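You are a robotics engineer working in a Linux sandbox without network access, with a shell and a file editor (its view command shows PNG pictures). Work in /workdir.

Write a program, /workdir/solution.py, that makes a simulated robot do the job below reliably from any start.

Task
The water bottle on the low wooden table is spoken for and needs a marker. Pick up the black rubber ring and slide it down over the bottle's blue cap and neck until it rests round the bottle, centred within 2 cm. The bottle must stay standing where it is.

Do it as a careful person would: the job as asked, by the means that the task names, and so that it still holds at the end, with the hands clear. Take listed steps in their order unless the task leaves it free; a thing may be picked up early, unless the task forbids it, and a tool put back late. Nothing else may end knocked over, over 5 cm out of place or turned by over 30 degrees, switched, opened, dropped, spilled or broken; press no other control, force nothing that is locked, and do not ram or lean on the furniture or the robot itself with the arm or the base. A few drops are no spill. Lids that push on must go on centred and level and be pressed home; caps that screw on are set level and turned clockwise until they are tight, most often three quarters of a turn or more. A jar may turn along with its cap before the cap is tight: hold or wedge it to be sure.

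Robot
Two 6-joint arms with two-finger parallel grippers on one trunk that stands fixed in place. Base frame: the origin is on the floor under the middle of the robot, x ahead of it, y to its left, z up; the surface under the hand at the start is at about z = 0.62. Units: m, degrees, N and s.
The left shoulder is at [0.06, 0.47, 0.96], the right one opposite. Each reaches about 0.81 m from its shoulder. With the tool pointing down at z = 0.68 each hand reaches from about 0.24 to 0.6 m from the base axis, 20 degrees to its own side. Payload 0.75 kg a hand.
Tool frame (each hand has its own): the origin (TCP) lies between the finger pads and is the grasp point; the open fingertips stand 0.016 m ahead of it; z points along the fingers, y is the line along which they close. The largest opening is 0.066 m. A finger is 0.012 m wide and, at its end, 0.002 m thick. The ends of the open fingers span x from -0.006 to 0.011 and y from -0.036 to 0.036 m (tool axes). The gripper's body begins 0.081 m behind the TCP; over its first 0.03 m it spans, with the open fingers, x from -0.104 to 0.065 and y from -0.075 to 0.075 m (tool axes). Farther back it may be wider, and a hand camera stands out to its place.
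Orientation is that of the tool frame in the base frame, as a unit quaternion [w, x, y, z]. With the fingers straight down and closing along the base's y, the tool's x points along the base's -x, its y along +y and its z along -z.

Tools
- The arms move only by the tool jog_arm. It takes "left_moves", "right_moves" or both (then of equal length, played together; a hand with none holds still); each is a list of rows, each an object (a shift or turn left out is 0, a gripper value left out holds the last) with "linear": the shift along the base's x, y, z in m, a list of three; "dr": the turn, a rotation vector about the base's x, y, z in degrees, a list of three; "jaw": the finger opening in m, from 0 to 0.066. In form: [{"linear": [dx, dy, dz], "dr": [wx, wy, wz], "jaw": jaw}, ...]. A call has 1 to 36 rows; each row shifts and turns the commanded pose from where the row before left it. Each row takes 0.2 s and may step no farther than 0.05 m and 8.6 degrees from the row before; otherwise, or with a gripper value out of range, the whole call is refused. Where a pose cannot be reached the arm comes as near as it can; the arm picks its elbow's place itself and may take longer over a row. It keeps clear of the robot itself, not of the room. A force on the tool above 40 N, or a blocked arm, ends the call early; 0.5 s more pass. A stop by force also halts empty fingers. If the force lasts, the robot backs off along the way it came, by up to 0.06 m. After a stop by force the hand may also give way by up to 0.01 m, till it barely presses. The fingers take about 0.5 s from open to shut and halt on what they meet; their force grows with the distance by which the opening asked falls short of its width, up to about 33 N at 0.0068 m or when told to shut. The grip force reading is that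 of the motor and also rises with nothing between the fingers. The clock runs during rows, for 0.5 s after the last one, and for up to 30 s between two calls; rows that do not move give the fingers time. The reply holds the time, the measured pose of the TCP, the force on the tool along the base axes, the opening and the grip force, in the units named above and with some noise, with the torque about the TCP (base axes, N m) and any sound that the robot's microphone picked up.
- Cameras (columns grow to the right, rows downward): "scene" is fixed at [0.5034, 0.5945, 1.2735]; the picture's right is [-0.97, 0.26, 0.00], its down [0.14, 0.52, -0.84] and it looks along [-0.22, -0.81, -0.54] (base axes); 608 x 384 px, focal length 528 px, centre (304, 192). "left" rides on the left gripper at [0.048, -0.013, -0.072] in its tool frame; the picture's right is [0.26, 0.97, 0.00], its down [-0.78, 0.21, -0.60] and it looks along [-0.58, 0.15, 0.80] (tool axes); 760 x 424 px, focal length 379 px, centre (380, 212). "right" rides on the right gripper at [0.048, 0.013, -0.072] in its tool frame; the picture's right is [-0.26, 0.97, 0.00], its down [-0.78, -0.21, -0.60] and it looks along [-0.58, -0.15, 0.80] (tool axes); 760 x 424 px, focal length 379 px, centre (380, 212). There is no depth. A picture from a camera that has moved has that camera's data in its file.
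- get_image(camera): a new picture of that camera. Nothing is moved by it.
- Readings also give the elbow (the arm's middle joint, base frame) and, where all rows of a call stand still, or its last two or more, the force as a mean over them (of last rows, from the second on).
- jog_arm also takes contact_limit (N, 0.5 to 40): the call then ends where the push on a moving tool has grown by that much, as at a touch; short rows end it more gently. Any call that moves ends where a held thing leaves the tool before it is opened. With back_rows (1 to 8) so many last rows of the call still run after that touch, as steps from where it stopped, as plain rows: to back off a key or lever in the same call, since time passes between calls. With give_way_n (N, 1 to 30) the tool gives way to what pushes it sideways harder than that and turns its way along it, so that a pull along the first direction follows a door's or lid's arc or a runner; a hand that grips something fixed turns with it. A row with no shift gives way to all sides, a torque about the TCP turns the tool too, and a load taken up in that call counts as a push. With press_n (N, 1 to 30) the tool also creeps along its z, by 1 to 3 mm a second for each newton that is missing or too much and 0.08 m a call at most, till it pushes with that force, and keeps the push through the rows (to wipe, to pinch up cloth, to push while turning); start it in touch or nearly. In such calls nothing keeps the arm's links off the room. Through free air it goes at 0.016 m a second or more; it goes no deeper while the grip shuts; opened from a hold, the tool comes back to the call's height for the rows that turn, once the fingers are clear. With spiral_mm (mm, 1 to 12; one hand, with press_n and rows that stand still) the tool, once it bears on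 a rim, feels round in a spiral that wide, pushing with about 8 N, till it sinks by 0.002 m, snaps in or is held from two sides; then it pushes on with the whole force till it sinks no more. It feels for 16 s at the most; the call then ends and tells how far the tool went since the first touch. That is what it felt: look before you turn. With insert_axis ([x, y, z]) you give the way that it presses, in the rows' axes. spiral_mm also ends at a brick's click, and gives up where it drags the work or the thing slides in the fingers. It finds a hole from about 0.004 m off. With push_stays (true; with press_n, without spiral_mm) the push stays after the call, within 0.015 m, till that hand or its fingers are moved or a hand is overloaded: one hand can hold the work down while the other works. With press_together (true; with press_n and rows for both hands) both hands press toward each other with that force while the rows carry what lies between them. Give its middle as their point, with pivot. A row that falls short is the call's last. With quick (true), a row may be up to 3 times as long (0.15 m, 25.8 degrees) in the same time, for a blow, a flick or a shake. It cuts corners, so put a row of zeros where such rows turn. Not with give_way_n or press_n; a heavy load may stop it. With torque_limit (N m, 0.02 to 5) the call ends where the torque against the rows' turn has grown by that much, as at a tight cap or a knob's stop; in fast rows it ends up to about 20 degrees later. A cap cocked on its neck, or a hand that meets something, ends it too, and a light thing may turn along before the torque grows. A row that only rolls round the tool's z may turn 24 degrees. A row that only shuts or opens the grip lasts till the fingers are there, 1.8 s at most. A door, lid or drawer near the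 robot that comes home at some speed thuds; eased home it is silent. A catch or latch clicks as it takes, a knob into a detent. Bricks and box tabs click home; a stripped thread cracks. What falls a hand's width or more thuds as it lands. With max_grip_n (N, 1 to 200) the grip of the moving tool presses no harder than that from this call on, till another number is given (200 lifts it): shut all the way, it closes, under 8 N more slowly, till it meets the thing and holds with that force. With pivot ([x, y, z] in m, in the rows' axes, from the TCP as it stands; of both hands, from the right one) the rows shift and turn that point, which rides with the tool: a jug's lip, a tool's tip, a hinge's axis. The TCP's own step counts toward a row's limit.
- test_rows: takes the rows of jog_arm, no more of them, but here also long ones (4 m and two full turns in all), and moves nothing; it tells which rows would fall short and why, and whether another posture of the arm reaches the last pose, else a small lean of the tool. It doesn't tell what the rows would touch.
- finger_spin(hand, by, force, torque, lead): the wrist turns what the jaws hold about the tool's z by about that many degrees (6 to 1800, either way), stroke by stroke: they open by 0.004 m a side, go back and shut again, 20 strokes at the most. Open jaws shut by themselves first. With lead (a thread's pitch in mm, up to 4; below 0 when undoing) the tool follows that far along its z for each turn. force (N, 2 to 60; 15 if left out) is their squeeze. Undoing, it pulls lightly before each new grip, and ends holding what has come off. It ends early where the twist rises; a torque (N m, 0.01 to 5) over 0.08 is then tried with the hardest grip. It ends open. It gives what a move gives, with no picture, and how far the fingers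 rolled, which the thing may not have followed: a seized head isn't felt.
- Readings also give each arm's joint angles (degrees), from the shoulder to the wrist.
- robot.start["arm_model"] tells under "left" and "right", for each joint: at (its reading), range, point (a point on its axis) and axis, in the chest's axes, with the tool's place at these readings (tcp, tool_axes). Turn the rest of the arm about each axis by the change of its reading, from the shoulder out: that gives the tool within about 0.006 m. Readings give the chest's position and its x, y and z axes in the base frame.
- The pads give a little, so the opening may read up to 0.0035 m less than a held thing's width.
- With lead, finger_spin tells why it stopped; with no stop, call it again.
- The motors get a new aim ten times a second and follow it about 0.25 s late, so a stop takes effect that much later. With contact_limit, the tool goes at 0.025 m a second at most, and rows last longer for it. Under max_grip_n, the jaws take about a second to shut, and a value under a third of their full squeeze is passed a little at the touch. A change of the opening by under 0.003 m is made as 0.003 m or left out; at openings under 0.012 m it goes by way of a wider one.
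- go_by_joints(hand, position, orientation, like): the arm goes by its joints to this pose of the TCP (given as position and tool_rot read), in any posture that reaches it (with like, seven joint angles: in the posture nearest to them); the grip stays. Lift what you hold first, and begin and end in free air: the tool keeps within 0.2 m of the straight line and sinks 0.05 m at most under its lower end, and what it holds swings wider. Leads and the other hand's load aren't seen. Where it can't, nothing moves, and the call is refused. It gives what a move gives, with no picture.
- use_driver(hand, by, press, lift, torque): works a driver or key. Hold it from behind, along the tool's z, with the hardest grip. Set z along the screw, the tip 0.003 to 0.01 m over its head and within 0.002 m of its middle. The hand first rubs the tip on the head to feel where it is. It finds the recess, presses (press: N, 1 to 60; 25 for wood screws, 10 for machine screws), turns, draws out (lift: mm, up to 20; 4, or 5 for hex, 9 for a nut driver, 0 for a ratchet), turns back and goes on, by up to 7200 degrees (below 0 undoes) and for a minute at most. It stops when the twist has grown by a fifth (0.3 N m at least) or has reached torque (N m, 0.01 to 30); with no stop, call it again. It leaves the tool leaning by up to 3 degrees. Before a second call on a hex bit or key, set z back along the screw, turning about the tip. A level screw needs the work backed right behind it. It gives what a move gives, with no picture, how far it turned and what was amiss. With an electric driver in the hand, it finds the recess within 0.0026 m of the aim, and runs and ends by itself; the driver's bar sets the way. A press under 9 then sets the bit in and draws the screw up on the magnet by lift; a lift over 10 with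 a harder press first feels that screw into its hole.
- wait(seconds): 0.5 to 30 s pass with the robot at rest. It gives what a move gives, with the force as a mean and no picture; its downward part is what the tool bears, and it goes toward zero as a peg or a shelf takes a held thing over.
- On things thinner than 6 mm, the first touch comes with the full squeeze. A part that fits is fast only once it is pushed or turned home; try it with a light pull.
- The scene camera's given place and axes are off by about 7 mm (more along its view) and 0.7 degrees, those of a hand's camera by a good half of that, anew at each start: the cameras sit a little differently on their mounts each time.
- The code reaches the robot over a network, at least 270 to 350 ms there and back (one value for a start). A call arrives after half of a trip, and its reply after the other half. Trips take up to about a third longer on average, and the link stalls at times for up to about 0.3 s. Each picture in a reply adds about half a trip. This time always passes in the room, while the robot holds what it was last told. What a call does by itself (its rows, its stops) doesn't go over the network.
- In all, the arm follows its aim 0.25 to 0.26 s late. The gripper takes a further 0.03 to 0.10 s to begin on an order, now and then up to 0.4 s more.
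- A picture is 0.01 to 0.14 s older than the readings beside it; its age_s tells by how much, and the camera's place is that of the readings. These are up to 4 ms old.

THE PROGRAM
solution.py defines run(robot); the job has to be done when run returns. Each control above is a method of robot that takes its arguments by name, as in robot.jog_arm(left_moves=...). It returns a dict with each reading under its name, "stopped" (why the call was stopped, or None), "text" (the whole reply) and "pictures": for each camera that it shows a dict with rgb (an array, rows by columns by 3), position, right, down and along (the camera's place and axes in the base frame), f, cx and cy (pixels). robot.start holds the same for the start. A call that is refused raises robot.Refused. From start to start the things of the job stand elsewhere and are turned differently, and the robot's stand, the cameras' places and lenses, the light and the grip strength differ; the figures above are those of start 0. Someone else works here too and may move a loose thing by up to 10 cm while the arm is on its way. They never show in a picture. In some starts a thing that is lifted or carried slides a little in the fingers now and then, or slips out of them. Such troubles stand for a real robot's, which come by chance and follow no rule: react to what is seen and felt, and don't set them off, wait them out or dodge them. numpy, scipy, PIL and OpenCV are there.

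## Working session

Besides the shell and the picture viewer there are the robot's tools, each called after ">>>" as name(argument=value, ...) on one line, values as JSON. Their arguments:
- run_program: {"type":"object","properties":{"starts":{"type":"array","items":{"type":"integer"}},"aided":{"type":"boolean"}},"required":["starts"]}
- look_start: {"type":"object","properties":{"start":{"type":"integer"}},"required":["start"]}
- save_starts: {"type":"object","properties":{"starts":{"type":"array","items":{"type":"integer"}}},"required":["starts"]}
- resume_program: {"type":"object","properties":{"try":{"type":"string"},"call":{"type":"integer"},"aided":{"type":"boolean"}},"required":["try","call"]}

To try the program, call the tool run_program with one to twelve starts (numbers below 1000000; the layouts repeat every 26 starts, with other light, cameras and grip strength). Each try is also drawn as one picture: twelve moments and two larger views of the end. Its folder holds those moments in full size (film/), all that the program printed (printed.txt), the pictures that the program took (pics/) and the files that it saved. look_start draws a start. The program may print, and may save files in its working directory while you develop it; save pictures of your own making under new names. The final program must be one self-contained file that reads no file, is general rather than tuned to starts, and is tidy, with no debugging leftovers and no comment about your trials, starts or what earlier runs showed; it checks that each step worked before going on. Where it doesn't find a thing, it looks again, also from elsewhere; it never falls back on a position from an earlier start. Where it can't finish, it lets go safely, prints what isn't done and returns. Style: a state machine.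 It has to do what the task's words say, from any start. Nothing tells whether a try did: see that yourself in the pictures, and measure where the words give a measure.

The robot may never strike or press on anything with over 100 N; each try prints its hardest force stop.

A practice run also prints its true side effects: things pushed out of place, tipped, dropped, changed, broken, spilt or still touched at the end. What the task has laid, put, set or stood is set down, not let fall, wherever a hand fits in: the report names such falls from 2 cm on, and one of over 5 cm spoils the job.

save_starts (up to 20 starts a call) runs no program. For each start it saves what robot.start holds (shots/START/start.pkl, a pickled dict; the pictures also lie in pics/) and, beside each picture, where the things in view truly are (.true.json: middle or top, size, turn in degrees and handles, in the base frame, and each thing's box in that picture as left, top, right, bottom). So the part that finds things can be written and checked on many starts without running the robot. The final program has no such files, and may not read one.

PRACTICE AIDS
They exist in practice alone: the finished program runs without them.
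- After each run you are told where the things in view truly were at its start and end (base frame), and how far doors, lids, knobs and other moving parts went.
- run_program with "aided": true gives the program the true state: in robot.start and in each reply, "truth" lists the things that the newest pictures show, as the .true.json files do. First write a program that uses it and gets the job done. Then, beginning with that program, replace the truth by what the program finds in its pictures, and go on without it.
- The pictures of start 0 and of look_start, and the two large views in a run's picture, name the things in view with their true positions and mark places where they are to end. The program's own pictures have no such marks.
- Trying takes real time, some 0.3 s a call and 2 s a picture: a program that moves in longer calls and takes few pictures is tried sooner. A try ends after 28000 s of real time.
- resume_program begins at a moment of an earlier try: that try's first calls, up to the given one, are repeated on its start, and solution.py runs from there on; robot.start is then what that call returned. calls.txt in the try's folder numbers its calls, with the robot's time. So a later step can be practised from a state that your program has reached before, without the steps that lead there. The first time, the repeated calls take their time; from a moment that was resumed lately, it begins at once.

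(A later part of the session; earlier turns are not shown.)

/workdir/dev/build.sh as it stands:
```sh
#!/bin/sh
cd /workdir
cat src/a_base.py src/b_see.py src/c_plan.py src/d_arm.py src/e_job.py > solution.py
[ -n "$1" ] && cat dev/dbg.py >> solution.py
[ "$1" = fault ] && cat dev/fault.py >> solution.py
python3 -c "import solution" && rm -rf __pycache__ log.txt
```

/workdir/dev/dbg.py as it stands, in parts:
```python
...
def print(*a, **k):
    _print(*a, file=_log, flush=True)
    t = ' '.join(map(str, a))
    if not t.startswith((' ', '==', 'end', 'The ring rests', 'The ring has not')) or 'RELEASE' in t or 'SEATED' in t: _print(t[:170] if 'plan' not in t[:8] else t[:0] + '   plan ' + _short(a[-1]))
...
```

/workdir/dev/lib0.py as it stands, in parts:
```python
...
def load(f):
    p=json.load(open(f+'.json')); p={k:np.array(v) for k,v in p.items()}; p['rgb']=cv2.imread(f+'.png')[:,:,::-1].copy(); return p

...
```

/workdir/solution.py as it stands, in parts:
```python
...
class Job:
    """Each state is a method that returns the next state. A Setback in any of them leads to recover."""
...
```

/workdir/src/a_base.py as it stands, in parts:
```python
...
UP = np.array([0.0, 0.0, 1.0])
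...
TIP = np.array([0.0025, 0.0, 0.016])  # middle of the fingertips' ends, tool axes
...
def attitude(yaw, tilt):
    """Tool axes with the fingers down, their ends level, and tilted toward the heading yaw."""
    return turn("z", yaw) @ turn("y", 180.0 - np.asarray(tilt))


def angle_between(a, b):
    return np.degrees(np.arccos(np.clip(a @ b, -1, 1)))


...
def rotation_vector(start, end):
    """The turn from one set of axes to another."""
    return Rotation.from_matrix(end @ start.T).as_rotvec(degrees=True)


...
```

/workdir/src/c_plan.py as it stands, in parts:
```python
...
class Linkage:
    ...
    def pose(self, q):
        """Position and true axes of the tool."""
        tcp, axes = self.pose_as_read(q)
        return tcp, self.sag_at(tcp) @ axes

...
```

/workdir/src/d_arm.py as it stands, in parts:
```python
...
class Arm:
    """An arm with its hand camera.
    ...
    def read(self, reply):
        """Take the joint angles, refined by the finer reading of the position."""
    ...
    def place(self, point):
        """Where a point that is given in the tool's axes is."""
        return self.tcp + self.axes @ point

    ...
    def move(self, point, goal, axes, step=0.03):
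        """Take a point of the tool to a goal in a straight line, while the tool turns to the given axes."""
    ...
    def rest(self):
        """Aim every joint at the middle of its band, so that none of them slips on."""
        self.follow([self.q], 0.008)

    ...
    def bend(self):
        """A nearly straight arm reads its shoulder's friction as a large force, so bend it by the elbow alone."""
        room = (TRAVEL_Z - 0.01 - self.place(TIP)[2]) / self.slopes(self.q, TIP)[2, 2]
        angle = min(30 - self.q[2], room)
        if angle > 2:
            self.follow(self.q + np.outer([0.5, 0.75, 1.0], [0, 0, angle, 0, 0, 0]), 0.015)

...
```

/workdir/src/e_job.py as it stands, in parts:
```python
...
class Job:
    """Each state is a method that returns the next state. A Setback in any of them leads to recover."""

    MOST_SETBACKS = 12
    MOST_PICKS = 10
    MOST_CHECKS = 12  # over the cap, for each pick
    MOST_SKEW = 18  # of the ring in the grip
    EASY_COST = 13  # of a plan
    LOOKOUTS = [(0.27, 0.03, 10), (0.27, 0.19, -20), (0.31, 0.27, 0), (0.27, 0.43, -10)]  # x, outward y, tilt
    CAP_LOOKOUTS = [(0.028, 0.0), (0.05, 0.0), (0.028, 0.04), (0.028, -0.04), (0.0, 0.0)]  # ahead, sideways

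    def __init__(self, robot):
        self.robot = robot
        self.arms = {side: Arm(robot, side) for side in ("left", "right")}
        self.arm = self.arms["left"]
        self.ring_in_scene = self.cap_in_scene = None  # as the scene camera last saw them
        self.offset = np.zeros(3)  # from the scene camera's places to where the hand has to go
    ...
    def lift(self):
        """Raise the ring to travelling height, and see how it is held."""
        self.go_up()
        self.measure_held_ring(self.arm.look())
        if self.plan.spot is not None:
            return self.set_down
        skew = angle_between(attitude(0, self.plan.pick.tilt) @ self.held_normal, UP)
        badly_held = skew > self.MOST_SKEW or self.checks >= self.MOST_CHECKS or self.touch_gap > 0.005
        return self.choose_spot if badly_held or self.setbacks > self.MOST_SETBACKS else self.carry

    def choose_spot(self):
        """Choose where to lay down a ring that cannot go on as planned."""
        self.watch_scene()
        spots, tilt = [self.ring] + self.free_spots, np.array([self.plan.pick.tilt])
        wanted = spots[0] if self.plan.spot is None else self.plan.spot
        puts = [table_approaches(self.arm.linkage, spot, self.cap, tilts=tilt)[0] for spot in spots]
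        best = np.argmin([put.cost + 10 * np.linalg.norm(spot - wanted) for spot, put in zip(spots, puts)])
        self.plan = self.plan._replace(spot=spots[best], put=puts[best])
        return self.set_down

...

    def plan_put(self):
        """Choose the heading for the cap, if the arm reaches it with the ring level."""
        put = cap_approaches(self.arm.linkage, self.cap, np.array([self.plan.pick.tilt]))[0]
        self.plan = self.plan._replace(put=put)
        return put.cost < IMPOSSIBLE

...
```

```bash
cd /workdir && cat dev/creep.py dev/cl.py dev/push.py; ls dev/e*.py; for f in dev/e1[0-5].py; do echo "## $f"; head -30 $f | cut -c1-200; done; python3 - <<'EOF'
import pickle,numpy as np
np.set_printoptions(precision=4,suppress=True)
d=pickle.load(open('/workdir/runs/139_start3017/state_229.pkl','rb'))
print(d['plan']); print(d['_arm']['q'], d['_arm']['aim']); print({k:v for k,v in d['_link'].items()})
EOF
```

```text
import sys,re,glob,numpy as np
np.set_printoptions(precision=1,suppress=True,linewidth=200)
for r in sys.argv[1:]:
  for f in sorted(glob.glob(f'runs/{r}_*/log.txt')):
    T=open(f).read()
    for k,part in enumerate(T.split('== grip')[1:]):
        pre=T.split('== grip')[k]; pl=re.findall(r"side='(\w+)', pick=Approach\(cost=[^,]*, yaw=[^,]*, tilt=np.float64\(([^)]*)",pre)
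        if not pl: continue
        side,tilt=pl[-1]; s=1 if side=='left' else -1
        M=np.array([[0.26*s,.97,0],[-.78,.21*s,-.6],[-.58,.15*s,.8]])
        part=re.split('== (release|survey)',part)[0]
        j=re.search(r'jaw \(0.0,\) (\S+) (\S+)',part); seen={}
        for m in re.finditer(r'   ring #(\d+) \[([^]]*)\].* q (\S+)',part):
            if float(m[3])>0.7: seen.setdefault(int(m[1]),np.array(m[2].split(),float)@M)
        v=np.array(list(seen.values()))
        if len(v): print(f.split('/')[1],side[0],tilt,j[1],j[2],'dz',(v[:,2]-v[0,2])[1:9],'end',v[-1]-v[0])
import sys,re,numpy as np
np.set_printoptions(precision=2,suppress=True,linewidth=200)
L=open(f'/workdir/runs/{sys.argv[1]}_start{sys.argv[2]}/log.txt').read()
L=L[L.index('== centre'):].split('\n')[int(sys.argv[3]):int(sys.argv[4])]
for l in L:
    m=re.match(r'   mv #(\d+) . n(\d+) to \[([^]]*)\] err \[([^]]*)\] dq \[([^]]*)\] load \[([^]]*)\]',l)
    if m: print(m[1],*[' '.join(x.split()[:3])+' |' for x in m.groups()[2:]])
    else: print(re.sub(r' +',' ',re.sub(r'(#\d+) \[[^]]*\] base',r'\1',l.split(' bot[')[0]))[:110])
import sys,re,glob,numpy as np
np.set_printoptions(precision=1,suppress=True,linewidth=200)
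for r in sys.argv[1:]:
  for f in sorted(glob.glob(f'runs/{r}_*/log.txt')):
    st=None; D={}
    for l in open(f):
        if l.startswith('=='): st=l.split()[1]
        m=re.match(r'   mv #(\d+) . n\d+ to \[([^]]*)\].* load \[([^]]*)\] F \[([^]]*)\]',l)
        if m: D.setdefault(st,[]).append((float(m[2].split()[2]),float(m[3].split()[1]),float(m[4].split(',')[2])))
    if 'centre' in D:
        c=np.array(D['centre']); lo=np.array(D['lower']+D.get('orient',[]))
        print(f.split('/')[1],len(c),'lower maxF',lo[:,2].max(),'centre F top',np.sort(c[:,2])[-5:],'load lower',lo[:,1].max(),'centre',c[:,1].max())
dev/e1.py
dev/e10.py
dev/e11.py
dev/e12.py
dev/e13.py
dev/e14.py
dev/e15.py
dev/e2.py
dev/e3.py
dev/e4.py
dev/e5.py
dev/e6.py
dev/e7.py
dev/e8.py
dev/e9.py
## dev/e10.py
def run(robot):
    o = H(robot, 'right')
    o.go([0.35,-0.42,1.02], ori(0))
    h = T(robot, 'left'); h.r = o.r
    sc=robot.start['pictures']['scene']; c=np.array(sc['position']); a=np.array(sc['along'])
    print(c,a)
    yaw=np.degrees(np.arctan2(a[1],a[0]))
    P=c+a*0.62; P[2]=0.92; print(P,yaw)
    out=[]
    for dy in (90,45,0,180):
        y=(yaw+dy+180)%360-180
        print(y)
        h.servo(P,ori(y,0),n=1,jaw=0.044); pic=h.pic('scene'); out.append((pic,h.q,h.pose()))
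    pickle.dump(out,open('sil.pkl','wb'))
## dev/e11.py


np.set_printoptions(precision=2, suppress=True, linewidth=220)
def ramp(arm, aim, n, still=1):
    rows=[]
    for a in np.linspace(arm.aim, aim, n+1)[1:]:
        (p,R),(p2,R2)=map(arm.linkage.pose_as_read,(arm.aim,a))
        rows.append({'linear':(p2-p).tolist(),'dr':rotation_vector(R,R2).tolist()}); arm.aim=a
    arm.jog(rows+[arm.STILL]*still)
def run(robot):
    Arm(robot,'left').park()
    arm=Arm(robot,'right'); g=np.array([0.33,-0.1,0.87]); A=attitude(55,0)
    arm.move(TIP,g+[0,0,0.04],A); arm.move(TIP,g,A)
    for j,band in ((0,0.7),(1,3.2),(2,1.8)):
        e=np.eye(6)[j]
        for n in (1,4,12):
            q0=arm.q.copy(); print('joint',j,'rows',n)
            for sign in (1,-1,1,-1):
                q1=arm.q.copy(); ramp(arm,arm.aim+sign*band*e,n); print('   rev',sign,'dq',arm.q-q1,'lead',arm.aim-arm.q)
        for n in (1,3):
            out=[]
            for k in range(8):
                q1=arm.q.copy(); ramp(arm,arm.aim-0.06*e,n); out.append((arm.q-q1)[j])
            print('  stairs',n,np.array(out),'lead',arm.aim-arm.q)
    q1=arm.q.copy(); arm.jog([arm.STILL]*20); print('creep',arm.q-q1)
## dev/e12.py


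np.set_printoptions(precision=2, suppress=True, linewidth=220)
def run(robot):
    Arm(robot,'left').park()
    arm=Arm(robot,'right'); rng=np.random.default_rng(0)
    f=arm.follow
    def fol(path,learn=True):
        q0=arm.q; f(path,learn); print('     n',len(path),'want',path[-1]-q0,'got',arm.q-q0,'lead',arm.aim-arm.q,'err',(arm.place(TIP)-G[0])*1000)
    arm.follow=fol
    for g,A in ((np.array([0.33,-0.1,0.90]),attitude(55,0)),(np.array([0.45,0.05,0.90]),attitude(53,22))):
      for k in range(4):
        G=[g+np.r_[rng.normal(0,.004,2),0]]; print('trial')
        for h in (0.035,0.02,0.011,0.006):
            G=[G[0]*[1,1,0]+[0,0,0.9+h]]; arm.nudge(TIP,G[0],A)
        G=[G[0]*[1,1,0]+[0,0,0.902]]; print('  settle'); arm.settle(TIP,G[0],A,0.00025,0.001)
        G=[G[0]*[1,1,0]+[0,0,0.8985]]; print('  press'); arm.settle(TIP,G[0],A,0.00025,0.001)
## dev/e13.py


np.set_printoptions(precision=2, suppress=True, linewidth=220)
def send(arm, aims):
    rows=[]
    for aim in aims:
        (tcp, axes), (next_tcp, next_axes) = map(arm.linkage.pose_as_read, (arm.aim, aim))
        shift, twist = next_tcp - tcp, rotation_vector(axes, next_axes)
        parts = 1 + int(np.linalg.norm(shift) / 0.008)
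        rows += [{"linear": (shift / parts).tolist(), "dr": (twist / parts).tolist()}] * parts
        arm.aim = aim
    arm.jog(rows + [arm.STILL])
def sph(arm,g):
    p=arm.place(TIP)-arm.linkage.shoulder; g=g-arm.linkage.shoulder
    r=unit(g); t=unit(np.cross(UP,g)); e=np.cross(r,t)
    return np.array([np.linalg.norm(p)-np.linalg.norm(g),(p-g)@t,(p-g)@e])*1000
def run(robot):
    Arm(robot,'left').park()
    arm=Arm(robot,'right'); rng=np.random.default_rng(0)
    for g,A in ((np.array([0.33,-0.1,0.90]),attitude(55,0)),(np.array([0.45,0.05,0.90]),attitude(53,22))):
        arm.move(TIP,g+[0,0,.06],A); arm.move(TIP,g+[0,0,.02],A)
        print('POSE',arm.q,'lead',arm.aim-arm.q)
        # band edges of every joint, one at a time
        L=np.zeros((2,6)); base=arm.aim.copy()
        for j in (0,1,2,3,4):
            for k,s in ((0,-1),(1,1),(0,-1),(1,1)):
                a=base.copy(); a[j]+=s*(1.0 if j!=1 else 2.0)-(1.2 if j==1 else 0); q0=arm.q
                send(arm,[a]); L[k,j]=(arm.aim-arm.q)[j]
                print('  j',j,s,'got',arm.q-q0,'lead',arm.aim-arm.q)
            base[j]=arm.q[j]+L[:,j].mean(); q0=arm.q; send(arm,[base.copy()]); print('  centre got',arm.q-q0,'lead',arm.aim-arm.q)
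## dev/e14.py
import numpy as np
def tr(r):
    return ' '.join(f"{t['name'][:6]} {t['centre']} tilt {t['tilt']}" for t in r.get('truth', []) if 'copper' not in t['name']) + f" pos {r.get(SIDE+'_position')} op {r.get(SIDE+'_opening')}"
def run(robot):
    global SIDE
    SIDE='left' if robot.start['left_opening']<0.04 else 'right'
    print(tr(robot.start))
    S={"linear":[0,0,0]}
    for j in (0.0351,0.0382,0.066):
        r=robot.jog_arm(**{SIDE+'_moves':[{"jaw":j},S,S]}); print(j,tr(r))
    for k in range(2):
        r=robot.wait(seconds=15); print(tr(r))
## dev/e15.py

_gp = grasp_point
def run(robot):
    global SPY, TIP_CLEARANCE, grasp_point
    SPY = _Spy(robot); job = Job(SPY)
    job.survey(); job.choose(); job.approach()
    arm, pick = job.arm, job.plan.pick; axes = attitude(pick.yaw, pick.tilt)
    for jaw, clear, dx in [(.032,.0015,0),(.028,.0003,0),(.028,.0015,0),(.032,.0003,0),(.024,.0003,0),(.032,.0008,.003),(.030,.0008,0)]*2:
        TIP_CLEARANCE = clear
        grasp_point = lambda t, dx=dx: _gp(t) + np.array([-np.sign(t)*dx*-1, 0, 0]) @ attitude(0, t)
        try:
            job.close_in()
            point = arm.tips + grasp_point(pick.tilt); miss = (arm.place(point) - job.lying)
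            out = f'X jaw {jaw} clear {clear} dx {dx} miss {(miss @ attitude(pick.yaw,0))*1000*[1,1,-1]}'
            try: arm.set_jaw(jaw)
            except Setback: out += ' LEFT-in-grip'
            out += f' op {arm.opening} f {SPY.last[arm.side+"_grasp_force"]}'
            p0 = arm.place(TIP)
            try: arm.move(TIP, p0 + 0.02*UP, axes, step=0.015)
            except Setback: out += ' LEFT-in-lift'
            arm.look(); print(out, f'then f {SPY.last[arm.side+"_grasp_force"]}', _tr()[:34])
            try: arm.move(TIP, p0 + 0.002*UP, axes, step=0.015); arm.set_jaw(JAW_OPEN)
            except Setback: arm.set_jaw(JAW_OPEN)
        except Setback as e: print('X', e)
        arm.move(TIP, p0 + 0.025*UP, axes, step=0.015)
        job.measure_lying_ring(job.lying, 0.04)
[np.float64(2.286329816100342), 'left', (np.float64(0.8253422193645649), np.float64(-39.333266446522124), np.float64(17.5), array([0.3631, 0.0335, 0.9   ])), None, (np.float64(2.917796512472448), np.float64(-27.05012514287675), np.float64(17.5), array([0.4942, 0.0671, 0.9   ]))]
[-44.9051  55.006   51.2904  16.099   51.8983 -27.    ] [-45.3013  55.0615  49.8035  17.5347  52.4562 -28.282 ]
{'shoulder': array([0.0601, 0.47  , 0.9601]), 'upper': np.float64(0.3058323396895756), 'fore': np.float64(0.3000392974261871), 'hand': np.float64(0.19981361314985524), 'outward': 1, 'grasp': array([ 0.0025, -0.0149,  0.016 ]), 'signs': array([-1,  1,  1, -1,  1, -1]), 'sag': array([[ 0.9982,  0.0557,  0.0221],
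       [-0.0546,  0.9974, -0.0477],
       [-0.0247,  0.0464,  0.9986]]), 'zero': array([  0.    ,  11.2073, -11.2073,   0.    ,   0.    ,   0.    ]), 'low': array([-120.,  -60.,   18., -120.,   11., -170.]), 'high': array([120.    ,  81.1073, 150.    , 120.    , 122.    , 170.    ])}
```

```bash
cd /workdir && cat > dev/e16.py <<'EOF'


np.set_printoptions(precision=2, suppress=True, linewidth=220)
def send(arm, aim, n, still=1):
    rows=[]
    for a in np.linspace(arm.aim, aim, n+1)[1:]:
        (p,R),(p2,R2)=map(arm.linkage.pose_as_read,(arm.aim,a))
        rows.append({'linear':(p2-p).tolist(),'dr':rotation_vector(R,R2).tolist()}); arm.aim=a
    q=arm.q.copy(); r=arm.robot.jog_arm(left_moves=rows+[arm.STILL]*still); arm.read(r)
    return f"dq {arm.q-q} lead {arm.aim-arm.q} F {r['left_ft_force']} t {r['clock']}"
def run(robot):
    arm=Arm(robot,'left'); arm.bend()
    q=np.array([-5,55,48,16,52,-27.]); p,A=arm.linkage.pose(q)
    arm.move(np.zeros(3),p+[0,0,.06],A); arm.move(np.zeros(3),p,A,step=0.012); arm.rest()
    print('q',arm.q,'lead',arm.aim-arm.q)
    for k in range(3): print('still',send(arm,arm.aim,1))
    base=arm.aim.copy()
    for j,amp in ((1,0.8),(1,1.5),(2,0.2),(2,0.5),(0,0.3)):
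        for n in (1,6):
            print('joint',j,'amp',amp,'rows',n)
            for s in (1,-1,1,-1,0):
                print('  ',s,send(arm,base+s*amp*np.eye(6)[j],n))
EOF
cat src/a_base.py src/b_see.py src/c_plan.py src/d_arm.py dev/e16.py > solution.py; python3 -c "import solution" && echo ok; rm -rf __pycache__
```

```text
ok
```

>>> run_program(starts=[3017], aided=true)

```text
start 3017: the program ran to its end; ended at 101 s after 56 calls; force stops 0; side effects: none; picture: runs/140_start3017/film.png
truly, at the start (base frame, m): rubber sealing ring middle [0.355, -0.058, 0.623], turned 73.0 degrees; water bottle middle [0.524, 0.057, 0.733], turned 72.0 degrees
truly, at the end (base frame, m): rubber sealing ring middle [0.355, -0.058, 0.623], turned 73.0 degrees; water bottle middle [0.524, 0.057, 0.733], turned 72.0 degrees
0. 0.] lead [-0.44 -0.28 -1.33  1.47  1.06 -1.2 ] F [-16.0, 1.9, -3.1] t 66.6
joint 2 amp 0.5 rows 1
   1 dq [-0.   -0.01  0.05 -0.    0.25  0.  ] lead [-0.44 -0.27 -0.89  1.47  0.81 -1.2 ] F [-1.8, 0.2, 0.5] t 67.9
   -1 dq [ 0.01 -0.03  0.05  0.01 -0.12  0.1 ] lead [-0.44 -0.24 -1.94  1.47  0.94 -1.3 ] F [-9.3, 0.1, -2.7] t 69.1
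   1 dq [-0.02  0.04 -0.07 -0.01  0.01  0.  ] lead [-0.42 -0.28 -0.87  1.48  0.93 -1.3 ] F [12.4, -2.3, 2.3] t 70.3
   -1 dq [ 0.01  0.02 -0.42 -0.1   0.08  0.  ] lead [-0.43 -0.3  -1.45  1.57  0.85 -1.3 ] F [-2.5, 0.5, -0.6] t 71.5
   0 dq [-0.01 -0.04  0.32  0.3  -0.17 -0.1 ] lead [-0.42 -0.25 -1.27  1.28  1.02 -1.2 ] F [16.2, -1.5, 3.2] t 72.8
joint 2 amp 0.5 rows 6
   1 dq [-0.    0.05  0.64 -0.09 -0.33  0.  ] lead [-0.42 -0.31 -1.41  1.37  1.35 -1.2 ] F [7.2, -1.7, 0.9] t 75.0
   -1 dq [-0.   -0.05 -1.16 -0.    0.41  0.  ] lead [-0.42 -0.25 -1.25  1.37  0.93 -1.2 ] F [-19.9, 3.4, -3.2] t 77.2
   1 dq [-0.02  0.02  0.79  0.1  -0.18 -0.1 ] lead [-0.4  -0.28 -1.05  1.28  1.11 -1.1 ] F [14.8, -2.2, 3.2] t 79.4
   -1 dq [ 0.01  0.02 -0.77 -0.    0.38  0.  ] lead [-0.41 -0.29 -1.27  1.28  0.73 -1.1 ] F [-18.9, 2.4, -3.0] t 81.6
   0 dq [-0.   -0.05  0.06  0.   -0.32 -0.1 ] lead [-0.4  -0.25 -0.83  1.28  1.05 -1.  ] F [-3.0, 0.3, 0.7] t 83.8
joint 0 amp 0.3 rows 1
   1 dq [ 0.26  0.02 -0.   -0.21 -0.01  0.2 ] lead [-0.36 -0.26 -0.82  1.49  1.06 -1.2 ] F [2.1, -0.1, 0.3] t 85.0
   -1 dq [-0.42  0.01  0.   -0.   -0.   -0.3 ] lead [-0.55 -0.27 -0.83  1.49  1.07 -0.9 ] F [1.2, -0.3, 2.4] t 86.2
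   1 dq [ 0.32 -0.04  0.02  0.21  0.33  0.2 ] lead [-0.27 -0.23 -0.84  1.28  0.74 -1.1 ] F [-18.7, 1.1, -2.3] t 87.5
   -1 dq [-0.37  0.01  0.02 -0.2   0.01  0.2 ] lead [-0.5  -0.24 -0.86  1.48  0.72 -1.3 ] F [-7.5, 1.3, -0.1] t 88.7
   0 dq [ 0.14  0.02 -0.01 -0.11 -0.02  0.1 ] lead [-0.34 -0.26 -0.85  1.59  0.74 -1.4 ] F [-15.2, 1.1, -1.6] t 89.9
joint 0 amp 0.3 rows 6
   1 dq [ 0.13  0.02 -0.07  0.4  -0.08 -0.5 ] lead [-0.17 -0.28 -0.78  1.19  0.82 -0.9 ] F [10.5, -0.4, 3.6] t 92.1
   -1 dq [-0.14 -0.02  0.07 -0.08 -0.21  0.  ] lead [-0.63 -0.26 -0.85  1.27  1.03 -0.9 ] F [11.6, -1.8, 3.6] t 94.3
   1 dq [ 0.33  0.02  0.14 -0.22 -0.18  0.3 ] lead [-0.36 -0.28 -0.99  1.49  1.21 -1.2 ] F [11.5, -1.6, 2.6] t 96.5
   -1 dq [-0.57 -0.04  0.05  0.41  0.38 -0.3 ] lead [-0.39 -0.24 -1.05  1.08  0.83 -0.9 ] F [-15.6, 2.4, -2.5] t 98.7
   0 dq [ 0.23  0.01 -0.01  0.01 -0.01  0.2 ] lead [-0.31 -0.26 -1.04  1.07  0.84 -1.1 ] F [-8.2, -0.5, -0.4] t 100.9
```

```bash
cd /workdir && head -42 runs/140_start3017/printed.txt
```

```text
q [ -5.1   54.78  48.11  16.1   51.92 -26.8 ] lead [-0.37 -0.11 -1.18  1.19  0.5  -1.1 ]
still dq [ 0.    0.01 -0.03  0.    0.17 -0.  ] lead [-0.38 -0.12 -1.15  1.18  0.33 -1.1 ] F [-13.8, 1.7, -3.2] t 12.2
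still dq [0. 0. 0. 0. 0. 0.] lead [-0.38 -0.12 -1.15  1.18  0.33 -1.1 ] F [-13.5, 2.7, -2.2] t 13.4
still dq [0. 0. 0. 0. 0. 0.] lead [-0.38 -0.12 -1.15  1.18  0.33 -1.1 ] F [-14.4, 1.1, -3.2] t 14.6
joint 1 amp 0.8 rows 1
   1 dq [-0.02 -0.    0.02  0.09 -0.18 -0.  ] lead [-0.36  0.68 -1.17  1.09  0.51 -1.1 ] F [-17.6, 1.3, 0.1] t 15.8
   -1 dq [ 0.   -0.01 -0.   -0.1  -0.1   0.  ] lead [-0.36 -0.91 -1.16  1.19  0.61 -1.1 ] F [14.1, -1.6, -0.3] t 17.1
   1 dq [ 0.04  0.01  0.    0.01 -0.1   0.  ] lead [-0.41  0.68 -1.17  1.18  0.71 -1.1 ] F [-8.2, -0.5, 2.5] t 18.3
   -1 dq [ 0.03  0.   -0.18  0.01  0.12  0.1 ] lead [-0.44 -0.93 -0.99  1.17  0.6  -1.2 ] F [12.4, -2.3, 0.0] t 19.5
   0 dq [-0.   -0.01  0.03 -0.2   0.04  0.  ] lead [-0.43 -0.12 -1.01  1.37  0.55 -1.2 ] F [-15.1, 0.6, -3.3] t 20.8
joint 1 amp 0.8 rows 6
   1 dq [-0.02  0.03  0.25 -0.01 -0.37 -0.1 ] lead [-0.41  0.65 -1.27  1.38  0.92 -1.1 ] F [5.7, -0.6, 4.6] t 23.0
   -1 dq [ 0.01 -0.02  0.02  0.1   0.22  0.1 ] lead [-0.42 -0.92 -1.29  1.28  0.69 -1.2 ] F [-11.7, 1.3, -6.2] t 25.2
   1 dq [-0.    0.04 -0.04  0.   -0.05 -0.1 ] lead [-0.42  0.64 -1.24  1.27  0.74 -1.1 ] F [-21.0, 3.1, -0.3] t 27.4
   -1 dq [-0.01  0.   -0.01  0.3  -0.01 -0.2 ] lead [-0.41 -0.96 -1.23  0.97  0.75 -0.9 ] F [21.0, -2.6, 0.1] t 29.6
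   0 dq [-0.    0.02  0.06 -0.3  -0.26  0.3 ] lead [-0.41 -0.19 -1.29  1.28  1.02 -1.2 ] F [5.1, -1.1, 0.3] t 31.8
joint 1 amp 1.5 rows 1
   1 dq [-0.    0.63  0.07 -0.1   0.2   0.  ] lead [-0.41  0.68 -1.36  1.38  0.82 -1.2 ] F [-21.4, 1.5, 1.5] t 33.2
   -1 dq [ 0.01 -0.06 -0.55 -0.    0.52  0.  ] lead [-0.42 -2.26 -0.8   1.38  0.29 -1.2 ] F [-1.2, 0.8, -9.2] t 34.4
   1 dq [-0.01  0.07  0.12  0.2  -0.56 -0.2 ] lead [-0.41  0.66 -0.93  1.17  0.85 -1.  ] F [0.2, 0.8, 4.1] t 35.7
   -1 dq [-0.   -0.56  0.14 -0.    0.02  0.  ] lead [-0.41 -1.78 -1.07  1.18  0.83 -1.  ] F [28.6, -1.9, -2.1] t 36.9
   0 dq [ 0.01 -0.04  0.06 -0.19  0.08  0.  ] lead [-0.42 -0.24 -1.13  1.37  0.75 -1.  ] F [-8.6, -0.4, -2.1] t 38.2
joint 1 amp 1.5 rows 6
   1 dq [-0.02  0.56  0.11  0.1  -0.07  0.  ] lead [-0.4   0.7  -1.24  1.28  0.83 -1.  ] F [-14.1, 1.9, 0.8] t 40.4
   -1 dq [-0.01 -0.39 -0.06 -0.01  0.03  0.3 ] lead [-0.39 -1.91 -1.18  1.28  0.79 -1.3 ] F [19.9, -1.9, -3.2] t 42.6
   1 dq [ 0.03  0.06  0.3  -0.1  -0.42 -0.1 ] lead [-0.41  1.04 -1.49  1.38  1.21 -1.2 ] F [-1.6, -0.1, 4.8] t 44.9
   -1 dq [-0.01 -0.19 -0.02 -0.1   0.28  0.1 ] lead [-0.4  -1.78 -1.47  1.48  0.93 -1.3 ] F [19.2, -2.3, -3.6] t 47.1
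   0 dq [-0.01 -0.01 -0.    0.2  -0.3  -0.1 ] lead [-0.39 -0.26 -1.47  1.28  1.23 -1.2 ] F [9.0, -0.2, 1.5] t 49.3
joint 2 amp 0.2 rows 1
   1 dq [ 0.02 -0.01  0.02 -0.2   0.02  0.  ] lead [-0.4  -0.26 -1.29  1.48  1.21 -1.2 ] F [3.6, -0.5, -0.8] t 50.6
   -1 dq [-0.   -0.02 -0.1  -0.    0.21  0.1 ] lead [-0.4  -0.23 -1.59  1.48  1.   -1.3 ] F [-12.6, 1.0, -1.1] t 51.8
   1 dq [ 0.01  0.01  0.03  0.2   0.02 -0.1 ] lead [-0.41 -0.25 -1.21  1.28  0.98 -1.2 ] F [16.2, -1.8, 2.0] t 53.0
   -1 dq [-0.01  0.01 -0.04  0.1  -0.03  0.  ] lead [-0.4  -0.25 -1.58  1.18  1.02 -1.2 ] F [7.5, -1.6, 1.5] t 54.2
   0 dq [ 0.03  0.02  0.06 -0.19  0.06  0.1 ] lead [-0.42 -0.27 -1.43  1.37  0.96 -1.3 ] F [-18.3, 1.2, -3.4] t 55.5
joint 2 amp 0.2 rows 6
   1 dq [-0.01 -0.    0.01 -0.    0.01  0.  ] lead [-0.41 -0.27 -1.25  1.38  0.95 -1.3 ] F [-11.3, 0.8, -1.8] t 57.7
   -1 dq [ 0.01 -0.    0.    0.    0.    0.  ] lead [-0.42 -0.27 -1.65  1.37  0.95 -1.3 ] F [-10.4, 1.3, -0.8] t 60.0
   1 dq [-0.    0.02  0.01 -0.1   0.    0.  ] lead [-0.42 -0.29 -1.25  1.47  0.94 -1.3 ] F [-10.8, 0.9, -2.7] t 62.2
   -1 dq [ 0.02 -0.   -0.12  0.01 -0.12 -0.1 ] lead [-0.44 -0.28 -1.53  1.47  1.06 -1.2 ] F [-18.6, 1.9, -3.6] t 64.4
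   0 dq [0. 0. 0. 0. 0. 0.] lead [-0.44 -0.28 -1.33  1.47  1.06 -1.2 ] F [-16.0, 1.9, -3.1] t 66.6
joint 2 amp 0.5 rows 1
   1 dq [-0.   -0.01  0.05 -0.    0.25  0.  ] lead [-0.44 -0.27 -0.89  1.47  0.81 -1.2 ] F [-1.8, 0.2, 0.5] t 67.9
```

```bash
cd /workdir && cat > dev/e17.py <<'EOF'


np.set_printoptions(precision=2, suppress=True, linewidth=220)
def send(arm, aim, n, still=1):
    rows=[]
    for a in np.linspace(arm.aim, aim, n+1)[1:]:
        (p,R),(p2,R2)=map(arm.linkage.pose_as_read,(arm.aim,a))
        rows.append({'linear':(p2-p).tolist(),'dr':rotation_vector(R,R2).tolist()}); arm.aim=a
    q=arm.q.copy(); r=arm.robot.jog_arm(left_moves=rows+[arm.STILL]*still); arm.read(r)
    return f"dq {arm.q-q} lead {arm.aim-arm.q} F {r['left_ft_force']} t {r['clock']}"
def run(robot):
    arm=Arm(robot,'left'); arm.bend()
    q=np.array([-5,55,48,16,52,-27.]); p,A=arm.linkage.pose(q)
    arm.move(np.zeros(3),p+[0,0,.06],A); arm.move(np.zeros(3),p,A,step=0.012); arm.rest()
    base=arm.aim.copy()
    for s in (1,-1,1,-1):
        print(s,send(arm,base+s*0.5*np.eye(6)[2],1))
        for k in range(4):
            r=robot.wait(seconds=0.5); q=arm.q.copy(); arm.read(r); print('     ',arm.q-q,r['clock'])
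    for n,still in ((1,0),(1,1),(1,8),(6,1),(6,8),(15,1)):
        P=[]
        for s in (1,-1)*8:
            send(arm,base+s*0.5*np.eye(6)[2],n,still); P.append(np.r_[arm.place(TIP)*1000,arm.q])
        P=np.array(P).reshape(8,2,-1)
        print(n,still,'std',np.sqrt(P.var(0).mean(0)),'swing',(P[:,0]-P[:,1]).mean(0)[[0,2,5,7]])
EOF
cat src/a_base.py src/b_see.py src/c_plan.py src/d_arm.py dev/e17.py > solution.py; python3 -c "import solution" && echo ok; rm -rf __pycache__
```

```text
ok
```

>>> run_program(starts=[3017,3016], aided=true)

```text
start 3017: the program ran to its end; ended at 274 s after 119 calls; force stops 0; side effects: none; picture: runs/141_start3017/film.png
truly, at the start (base frame, m): rubber sealing ring middle [0.355, -0.058, 0.623], turned 73.0 degrees; water bottle middle [0.524, 0.057, 0.733], turned 72.0 degrees
truly, at the end (base frame, m): rubber sealing ring middle [0.355, -0.058, 0.623], turned 73.0 degrees; water bottle middle [0.524, 0.057, 0.733], turned 72.0 degrees
1 dq [-0.01  0.01  0.44  0.1  -0.27 -0.1 ] lead [-0.37 -0.12 -1.12  1.09  0.77 -1.  ] F [9.2, -2.2, 1.9] t 12.2
      [0. 0. 0. 0. 0. 0.] 13.5
      [0. 0. 0. 0. 0. 0.] 14.8
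      [0. 0. 0. 0. 0. 0.] 16.1
      [0. 0. 0. 0. 0. 0.] 17.5
-1 dq [-0.    0.   -0.23 -0.1   0.08  0.  ] lead [-0.36 -0.12 -1.89  1.19  0.7  -1.  ] F [-8.8, 0.9, -2.2] t 18.7
      [0. 0. 0. 0. 0. 0.] 20.0
      [0. 0. 0. 0. 0. 0.] 21.3
      [0. 0. 0. 0. 0. 0.] 22.7
      [0. 0. 0. 0. 0. 0.] 24.0
1 dq [ 0.05  0.    0.16 -0.08 -0.13  0.  ] lead [-0.42 -0.13 -1.05  1.27  0.83 -1.  ] F [11.2, -0.8, 2.6] t 25.3
      [0. 0. 0. 0. 0. 0.] 26.6
      [0. 0. 0. 0. 0. 0.] 27.9
      [0. 0. 0. 0. 0. 0.] 29.2
      [0. 0. 0. 0. 0. 0.] 30.6
-1 dq [ 0.01 -0.   -0.63  0.    0.18  0.  ] lead [-0.42 -0.13 -1.42  1.27  0.65 -1.  ] F [-20.8, 2.1, -3.8] t 31.8
      [0. 0. 0. 0. 0. 0.] 33.1
      [0. 0. 0. 0. 0. 0.] 34.5
      [0. 0. 0. 0. 0. 0.] 35.8
      [0. 0. 0. 0. 0. 0.] 37.2
1 0 std [0.78 0.27 1.37 0.01 0.01 0.22 0.1  0.1  0.14] swing [-0.66 -1.41  0.18 -0.05]
1 1 std [0.74 0.19 1.38 0.01 0.01 0.23 0.06 0.11 0.15] swing [-0.86 -1.57  0.21 -0.03]
1 8 std [0.77 0.36 1.53 0.01 0.01 0.26 0.09 0.16 0.12] swing [-1.46 -2.69  0.38 -0.08]
6 1 std [0.72 0.19 1.24 0.02 0.02 0.21 0.09 0.13 0.09] swing [-1.51 -3.09  0.43 -0.14]
6 8 std [0.53 0.38 0.99 0.02 0.02 0.14 0.11 0.11 0.11] swing [-0.98 -2.44  0.35 -0.19]
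15 1 std [0.45 0.35 1.16 0.01 0.01 0.21 0.12 0.2  0.12] swing [-3.02 -5.88  0.91 -0.31]

start 3016: the program ran to its end; ended at 283 s after 119 calls; force stops 0; side effects: none; picture: runs/141_start3016/film.png
truly, at the start (base frame, m): rubber sealing ring middle [0.362, 0.0, 0.623], turned 124.0 degrees; water bottle middle [0.513, 0.015, 0.733], turned -29.0 degrees; copper washer middle [0.4, -0.187, 0.622], turned 45.0 degrees
truly, at the end (base frame, m): rubber sealing ring middle [0.362, 0.0, 0.623], turned 124.0 degrees; water bottle middle [0.513, 0.015, 0.733], turned -29.0 degrees; copper washer middle [0.4, -0.187, 0.622], turned 45.0 degrees
1 dq [ 0.03  0.02  0.01 -0.09  0.1   0.1 ] lead [-0.18 -0.16 -0.51  0.66  0.64 -0.63] F [3.1, 0.8, -0.4] t 11.1
      [0. 0. 0. 0. 0. 0.] 12.5
      [0. 0. 0. 0. 0. 0.] 14.0
      [0. 0. 0. 0. 0. 0.] 15.4
      [0. 0. 0. 0. 0. 0.] 16.8
-1 dq [ 0.01 -0.04 -0.29  0.    0.02  0.  ] lead [-0.18 -0.12 -1.21  0.66  0.62 -0.63] F [4.6, -1.3, 1.0] t 18.1
      [0. 0. 0. 0. 0. 0.] 19.5
      [0. 0. 0. 0. 0. 0.] 20.9
      [0. 0. 0. 0. 0. 0.] 22.3
      [0. 0. 0. 0. 0. 0.] 23.7
1 dq [ 0.02 -0.01  0.7   0.   -0.2   0.  ] lead [-0.2  -0.1  -0.91  0.66  0.81 -0.63] F [14.3, -1.3, 3.0] t 25.1
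      [-0.01  0.02  0.19  0.1  -0.12  0.  ] 26.5
      [0. 0. 0. 0. 0. 0.] 27.9
      [0. 0. 0. 0. 0. 0.] 29.3
      [0. 0. 0. 0. 0. 0.] 30.7
-1 dq [ 0.02  0.02 -0.69 -0.2   0.1   0.  ] lead [-0.21 -0.14 -1.4   0.75  0.83 -0.63] F [-17.2, 1.4, -4.5] t 32.0
      [-0.   -0.01 -0.    0.    0.    0.  ] 33.5
      [0. 0. 0. 0. 0. 0.] 34.9
      [0. 0. 0. 0. 0. 0.] 36.3
      [0. 0. 0. 0. 0. 0.] 37.8
1 0 std [0.73 0.6  1.43 0.06 0.02 0.24 0.09 0.21 0.21] swing [-0.93 -1.39  0.2   0.02]
1 1 std [0.88 0.38 2.06 0.02 0.01 0.37 0.13 0.29 0.13] swing [-0.86 -1.54  0.24 -0.06]
1 8 std [1.32 0.29 2.56 0.02 0.02 0.41 0.07 0.21 0.09] swing [-2.34 -4.38  0.63 -0.16]
6 1 std [0.9  0.41 1.7  0.01 0.02 0.3  0.13 0.23 0.17] swing [-2.82 -5.29  0.83 -0.27]
6 8 std [0.67 0.42 1.22 0.01 0.02 0.21 0.13 0.22 0.21] swing [-2.27 -3.84  0.59 -0.1 ]
15 1 std [0.91 0.39 1.41 0.01 0.02 0.24 0.13 0.2  0.2 ] swing [-2.72 -5.26  0.82 -0.3 ]
```

```bash
cd /workdir && sh dev/build.sh dev && cat >> solution.py <<'EOF'

def _stop(s):
    raise SystemExit
_oldrun = run
def run(robot):
    Job.recover = lambda s: None
    _oldrun(robot)
EOF
python3 -c "import solution" && echo ok; rm -rf __pycache__ log.txt; grep -m1 "plan " runs/139_start3015/log.txt; sed -n '/== close_in/,/== orient/p' runs/139_start3015/log.txt | grep -v "^      sag" | sed -e 's/\[ */[/g; s/  */ /g; s/ bot\[.*//; s/load \[[^]]*\]//' | cut -c1-170 | head -50
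```

```text
ok
   plan [ 576.  -124.5  622.5] [305.95 160.91 845.  ] Plan(cost=np.float64(9.57353297626332), side='right', pick=Approach(cost=np.float64(4.722817269591492), yaw=np.float64(18.8026880777703), tilt=np.float64(30.0), top=array([ 0.54, -0.14,  0.9 ])), spot=None, put=Approach(cost=np.float64(9.312014273616304), yaw=np.float64(53.70725276578986), tilt=np.float64(30.0), top=array([0.28, 0.13, 0.9 ])))
== close_in #10 t=20.9 ring[0.569, -0.138, 0.623] t0
 jaw (0.03,) 0.03 0.1 ring[0.569, -0.138, 0.623] t0
 step [15.74 15.02 -25.6 ]
 mv #12 r n5 to [550.57 -140.17 640.51] err [-1.49 -1.38 -0.02] dq [0.08 -0.24 0.68 -2.01 -0.1 2.05]  F [-9.5, -9.9, 10.8] e0.22 op 30.0
 ring #13 [17.46 -24.8 126.1 ] base [568.54 -116.69 621.3 ] n [0.21 0.2 ] q 0.98 ring[0.569, -0.138, 0.623] t0
 step [12.09 4.2 -10.44]
 mv #14 r n5 to [562.23 -134.88 629.09] err [-0.53 1. -1.02] dq [0.11 0.17 -0.11 -0.24 -0.06 0.59]  F [-13.0, -10.9, 10.4] e0.36 op 30.0
 ring #15 [13.21 -17.81 111.24] base [570.38 -118.52 621.6 ] n [-0.28 0.13] q 0.96 ring[0.569, -0.138, 0.623] t0
 step [6.57 -1.47 -3.77]
 mv #16 r n1 to [566.33 -136.45 625.78] err [0.2 -0.15 0.52] dq [-0.01 -0.07 0.05 -0.09 0.01 0.1 ]  F [-8.6, -7.3, 8.9] e0.36 op 30.0
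 ring #17 [15.33 -16.82 105.79] base [570. -118.89 622.05] n [0.05 -0.08] q 0.96 ring[0.569, -0.138, 0.623] t0
 step [2.93 0.03 -1.06]
 mv #18 r n1 to [567.43 -136.46 625.41] err [-0.75 0.09 0.72] dq [0.02 -0.2 0.24 0.29 -0.05 -0.3 ]  F [-12.8, -10.3, 10.0] e0.35 op 30.0
 ring #19 [15.33 -16.76 104.79] base [570.04 -119.08 621.99] n [-0.02 -0. ] q 0.96 ring[0.569, -0.138, 0.623] t0
 step [1.85 -0.15 -0.76]
 mv #20 r n1 to [568.74 -135.52 624.92] err [0.15 1.09 0.28] dq [0.05 0.05 -0.18 0.4 0.01 -0.4 ]  F [-13.9, -10.4, 11.3] e0.35 op 30.0
 ring #21 [14.49 -16.84 103.29] base [569.96 -119.26 621.94] n [-0.02 0.08] q 0.93 ring[0.569, -0.138, 0.623] t0
 step [0.45 -1.28 -0.35]
 mv #22 r n1 to [570.75 -137.14 625.82] err [1.67 -0.68 1.22] dq [-0.08 -0.06 -0.04 -0.89 0.04 0.7 ]  F [2.7, 3.7, -0.6] e0.36 op 30.0
 ring #23 [16.15 -18.46 101.64] base [569.97 -119.18 622. ] n [-0.02 -0.09] q 0.96 ring[0.569, -0.138, 0.623] t0
 step [-1.59 0.41 -1.2 ]
 mv #24 r n1 to [570.38 -137.13 624.82] err [0.88 -0.19 0.17] dq [-0.13 0.03 -0.13 0.59 -0.12 -0.6 ]  F [1.5, -0.1, 7.5] e0.35 op 30.2
 ring #25 [16.01 -17.55 102.04] base [570.03 -119.25 622.02] n [0.02 -0.08] q 0.95 ring[0.569, -0.138, 0.623] t0
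== grip #25 t=40.1 ring[0.569, -0.138, 0.623] t0
 jaw (0.0,) 0.0179 3.5 ring[0.569, -0.138, 0.623] t0
 mv #27 r n1 to [570.74 -136.93 625.82] err [-0.79 2.7 1.1 ] dq [0.22 -0.1 0.04 -0.1 -0.19 0.4 ]  F [-2.8, -4.7, 1.3] e0.34 op 4.9
 jaw (0.0,) 0.0053 8.0 ring[0.57, -0.138, 0.625] t9
 ring #29 [15.72 -15.41 101.93] base [571.13 -119.55 624.6 ] n [6.7 -6.1] q 0.85 ring[0.57, -0.138, 0.625] t9
== lift #29 t=50.8 ring[0.57, -0.138, 0.625] t9
 mv #31 r n8 to [529.84 -146.29 666.61] err [3.02 1.14 -1.58] dq [0.06 0.65 -0.96 -0.54 0.47 0.41]  F [12.6, 10.2, -12.4] e0.18 op 5.3
 mv #32 r n19 to [522.14 -145.05 897.29] err [-4.19 2.13 -2.6 ] dq [-0.03 0.03 0.05 2.33 0.32 -1.82]  F [-0.1, -0.2, -9.2] e2.25 op 5.3
 ring #33 [15.65 -15.36 102.03] base [522.5 -127.95 896.77] n [7.86 -5.91] q 0.65 ring[0.517, -0.142, 0.896] t12
 ring #33 [15.69 -15.42 102.54] base [522.92 -127.83 896.5 ] n [7.54 -5.73] q 0.68 ring[0.517, -0.142, 0.896] t12
 ring #33 [15.68 -15.41 102.61] base [522.99 -127.83 896.48] n [7.42 -5.68] q 0.67 ring[0.517, -0.142, 0.896] t12
 ring #33 [16.75 -21.93 119.92] base [535.42 -123.54 883.43] n [17.62 0.09] q 0.49 ring[0.517, -0.142, 0.896] t12
 ring #33 [15.7 -15.4 102.49] base [522.88 -127.83 896.54] n [7.51 -5.93] q 0.63 ring[0.517, -0.142, 0.896] t12
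 ring #33 [15.26 -16.43 101.07] base [521.21 -128.41 896.17] n [49.39 11.57] q 0.70 ring[0.517, -0.142, 0.896] t12
== carry #33 t=59.5 ring[0.517, -0.142, 0.896] t12
 mv #35 r n19 to [266.58 97.21 901.08] err [-0.26 0.39 0.44] dq [-0.08 0. -0.13 0.54 0.04 -0.5 ]  F [-4.3, -20.8, -1.9] e1.72 op 5.1
 ring #36 [15.7 -15.48 101.81] base [256.46 111.3 899.92] n [11.4 1.39] q 0.84 ring[0.26, 0.093, 0.901] t13
 CAP #36 [24.05 -43.35 177.32] base [288.43 161.45 845.06] n [0.12 0.35] q 0.10 ring[0.26, 0.093, 0.901] t13
 mv #37 r n3 to [279.44 116.28 901.89] err [-1.52 0.66 0.67] dq [0.15 0.01 -0.17 0.09 0.21 -0.18]  F [-7.5, -22.5, -1.5] e1.35 op 5.1
 ring #38 [15.69 -15.47 101.7 ] base [269.96 130.25 900.8 ] n [11.16 1.52] q 0.86 ring[0.273, 0.112, 0.902] t13
 CAP #38 [20.71 -48.87 167.77] base [296.21 170.7 844.38] n [-0.57 0.54] q 0.56 ring[0.273, 0.112, 0.902] t13
== orient #38 t=68.5 ring[0.273, 0.112, 0.902] t13
== close_in #154 t=275.0 ring[0.319, 0.102, 0.623] t180
 jaw (0.03,) 0.0291 0.0 ring[0.319, 0.102, 0.623] t180
 step [-10.6 -16.86 -33.22]
 mv #156 l n5 to [324.68 118.85 649.15] err [-1.12 1.64 2.23] dq [0.06 -0.75 1.13 -0.09 -0.5 0.31]  F [-11.1, 12.3, 8.3] e1.41 op 29.1
 ring #157 [-14.75 -28.66 115.55] base [314.65 104.34 630.43] n [0.23 -0.28] q 1.00 ring[0.319, 0.102, 0.623] t180
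```

```bash
cd /workdir && python3 - <<'EOF'
p='src/e_job.py'
s=open(p).read()
old=s[s.index("        skew = angle_between(attitude(0, self.plan.pick.tilt)"):s.index("    def choose_spot")]
new='''        return self.choose_spot if self.badly_held() or self.setbacks > self.MOST_SETBACKS else self.carry

'''
s=s.replace(old,new)
s=s.replace('''    def plan_put(self):
''','''    def badly_held(self):
        """Whether the ring is too far askew in this grip, or the grip has failed at the cap."""
        tilt, (x, _, z) = self.plan.pick.tilt, self.held_normal
        skew, levelling_tilt = angle_between(attitude(0, tilt) @ self.held_normal, UP), np.degrees(np.arctan2(-x, -z))
        return (skew > self.MOST_SKEW or levelling_tilt > max(self.MOST_TILT, tilt + 4)
                or self.checks >= self.MOST_CHECKS or self.touch_gap > 0.005)

    def plan_put(self):
''')
s=s.replace('''    MOST_SKEW = 18  # of the ring in the grip
''','''    MOST_SKEW = 18  # of the ring in the grip
    MOST_TILT = 35  # of the hand over the cap; beyond it, the camera sees the cap nearly edge-on
''')
open(p,'w').write(s)
EOF
awk 'length>120' src/*.py; sh dev/build.sh dev && echo ok
```

```text
ok
```

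>>> run_program(starts=[3015,2105,2131,2107], aided=true)

```text
start 3015: the program ran to its end; ended at 130 s after 62 calls; force stops 0; side effects: sealring on the floor; sealring was dropped, not set down; picture: runs/142_start3015/film.png
truly, at the start (base frame, m): rubber sealing ring middle [0.569, -0.138, 0.623], turned 132.0 degrees; water bottle middle [0.301, 0.151, 0.733], turned 45.0 degrees
truly, at the end (base frame, m): water bottle middle [0.301, 0.151, 0.733], turned 45.0 degrees; napkin middle [0.399, 0.95, 0.622], its own corners [[0.529, 0.89, 0.621], [0.527, 0.896, 0.622], [0.521, 0.891, 0.623], [0.518, 0.887, 0.624]], 26% lying open
Setback: the right arm was stopped: stopped in row 16 (right hand): the held thing left the tool; the commanded pose is now the measured one.
Setback: the ring is not in the fingers.
The ring is nowhere to be seen on the table.
Not done: the ring is not on the bottle.

start 2105: the program ran to its end; ended at 215 s after 146 calls; force stops 0; side effects: none; picture: runs/142_start2105/film.png
truly, at the start (base frame, m): rubber sealing ring middle [0.569, -0.138, 0.623], turned 132.0 degrees; water bottle middle [0.301, 0.151, 0.733], turned 45.0 degrees
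truly, at the end (base frame, m): rubber sealing ring middle [0.301, 0.151, 0.849], turned 167.0 degrees; water bottle middle [0.301, 0.151, 0.733], turned 45.0 degrees
   RELEASE miss [-0.43 -0.    2.91] checks 3 protr 0.7 op 0.0051 # 138
   SEATED skew 2 [ 0.43 -0.52 -0.55] q 0.89  ring[0.301, 0.151, 0.849] t1 bot[0.301, 0.151] t0

start 2131: the program ran to its end; ended at 157 s after 98 calls; force stops 0; side effects: none; picture: runs/142_start2131/film.png
truly, at the start (base frame, m): rubber sealing ring middle [0.569, -0.138, 0.623], turned 132.0 degrees; water bottle middle [0.301, 0.151, 0.733], turned 45.0 degrees
truly, at the end (base frame, m): rubber sealing ring middle [0.301, 0.15, 0.849], turned 167.0 degrees; water bottle middle [0.301, 0.151, 0.733], turned 45.0 degrees; napkin middle [0.399, 0.95, 0.622], its own corners [[0.529, 0.889, 0.621], [0.527, 0.895, 0.622], [0.521, 0.891, 0.623], [0.519, 0.887, 0.624]], 26% lying open
   RELEASE miss [-0.07 -0.4   1.79] checks 2 protr 0.4 op 0.0055 # 90
   SEATED skew 2 [-0.35  0.21 -0.59] q 0.72  ring[0.301, 0.15, 0.849] t2 bot[0.301, 0.151] t0

start 2107: the program ran to its end; ended at 199 s after 122 calls; force stops 0; side effects: none; picture: runs/142_start2107/film.png
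truly, at the start (base frame, m): rubber sealing ring middle [0.355, -0.058, 0.623], turned 73.0 degrees; water bottle middle [0.524, 0.057, 0.733], turned 72.0 degrees; copper washer middle [0.446, -0.3, 0.622], turned 90.0 degrees
truly, at the end (base frame, m): rubber sealing ring middle [0.524, 0.057, 0.849], turned 78.0 degrees; water bottle middle [0.524, 0.057, 0.733], turned 72.0 degrees
   RELEASE miss [ 0.32 -0.05  2.48] checks 3 protr 2.0 op 0.0055 # 114
   SEATED skew 1 [-0.8   0.41 -0.51] q 0.88  ring[0.524, 0.057, 0.849] t1 bot[0.524, 0.057] t0
```

```bash
cd /workdir && sed -n '/== grip/,/== survey/p' runs/142_start3015/log.txt | grep -v "^      sag" | sed -e 's/\[ */[/g; s/  */ /g; s/ bot\[.*//; s/load \[[^]]*\]//' | cut -c1-170 | head -50; ls runs/142_start3015/pics | grep png | tr '\n' ' '
```

```text
== grip #23 t=38.5 ring[0.569, -0.138, 0.623] t0
 jaw (0.0,) 0.0051 6.8 ring[0.571, -0.139, 0.623] t0
 ring #25 [15.22 -18.2 101.72] base [570.87 -120.99 622.69] n [0.39 -0.07] q 0.90 ring[0.571, -0.139, 0.623] t0
== lift #25 t=42.4 ring[0.571, -0.139, 0.623] t0
 mv #27 r n8 to [527.63 -146.31 667.81] err [0.92 1.17 -0.59] dq [0.22 0.31 -0.44 -1.01 0.46 0.88]  F [9.3, 7.9, -13.0] e0.19 op 4.9
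 mv #28 r n19 to [520.63 -142.36 898.36] err [-5.47 4.68 -1.51] dq [-0.02 -0.02 -0.2 3.65 0.42 -3.03]  F [-2.2, -0.5, -8.5] e2.23 op 4.6
 ring #29 [14.84 -19.6 101.08] base [518.2 -125.55 893.98] n [7.38 -6.09] q 0.79 ring[0.513, -0.14, 0.894] t11
== carry #29 t=51.2 ring[0.513, -0.14, 0.894] t11
Setback: the right arm was stopped: stopped in row 16 (right hand): the held thing left the tool; the commanded pose is now the measured one.
== recover #31 t=57.0 ring[0.241, 0.608, 0.11] t142
Setback: the ring is not in the fingers.
== recover #32 t=57.0 ring[0.446, 0.756, 0.018] t75
== survey #32 t=57.0 ring[0.446, 0.756, 0.018] t75
000_left.png 000_right.png 000_scene.png 001_scene.png 007_scene.png 009_scene.png 011_scene.png 012_right.png 016_right.png 018_right.png 020_right.png 023_right.png 025_right.png 028_right.png 030_right.png 031_scene.png 035_right.png 036_scene.png 038_right.png 040_scene.png 044_scene.png 048_left.png 052_left.png 056_left.png 060_left.png 066_right.png 069_right.png 073_right.png 077_right.png 
```

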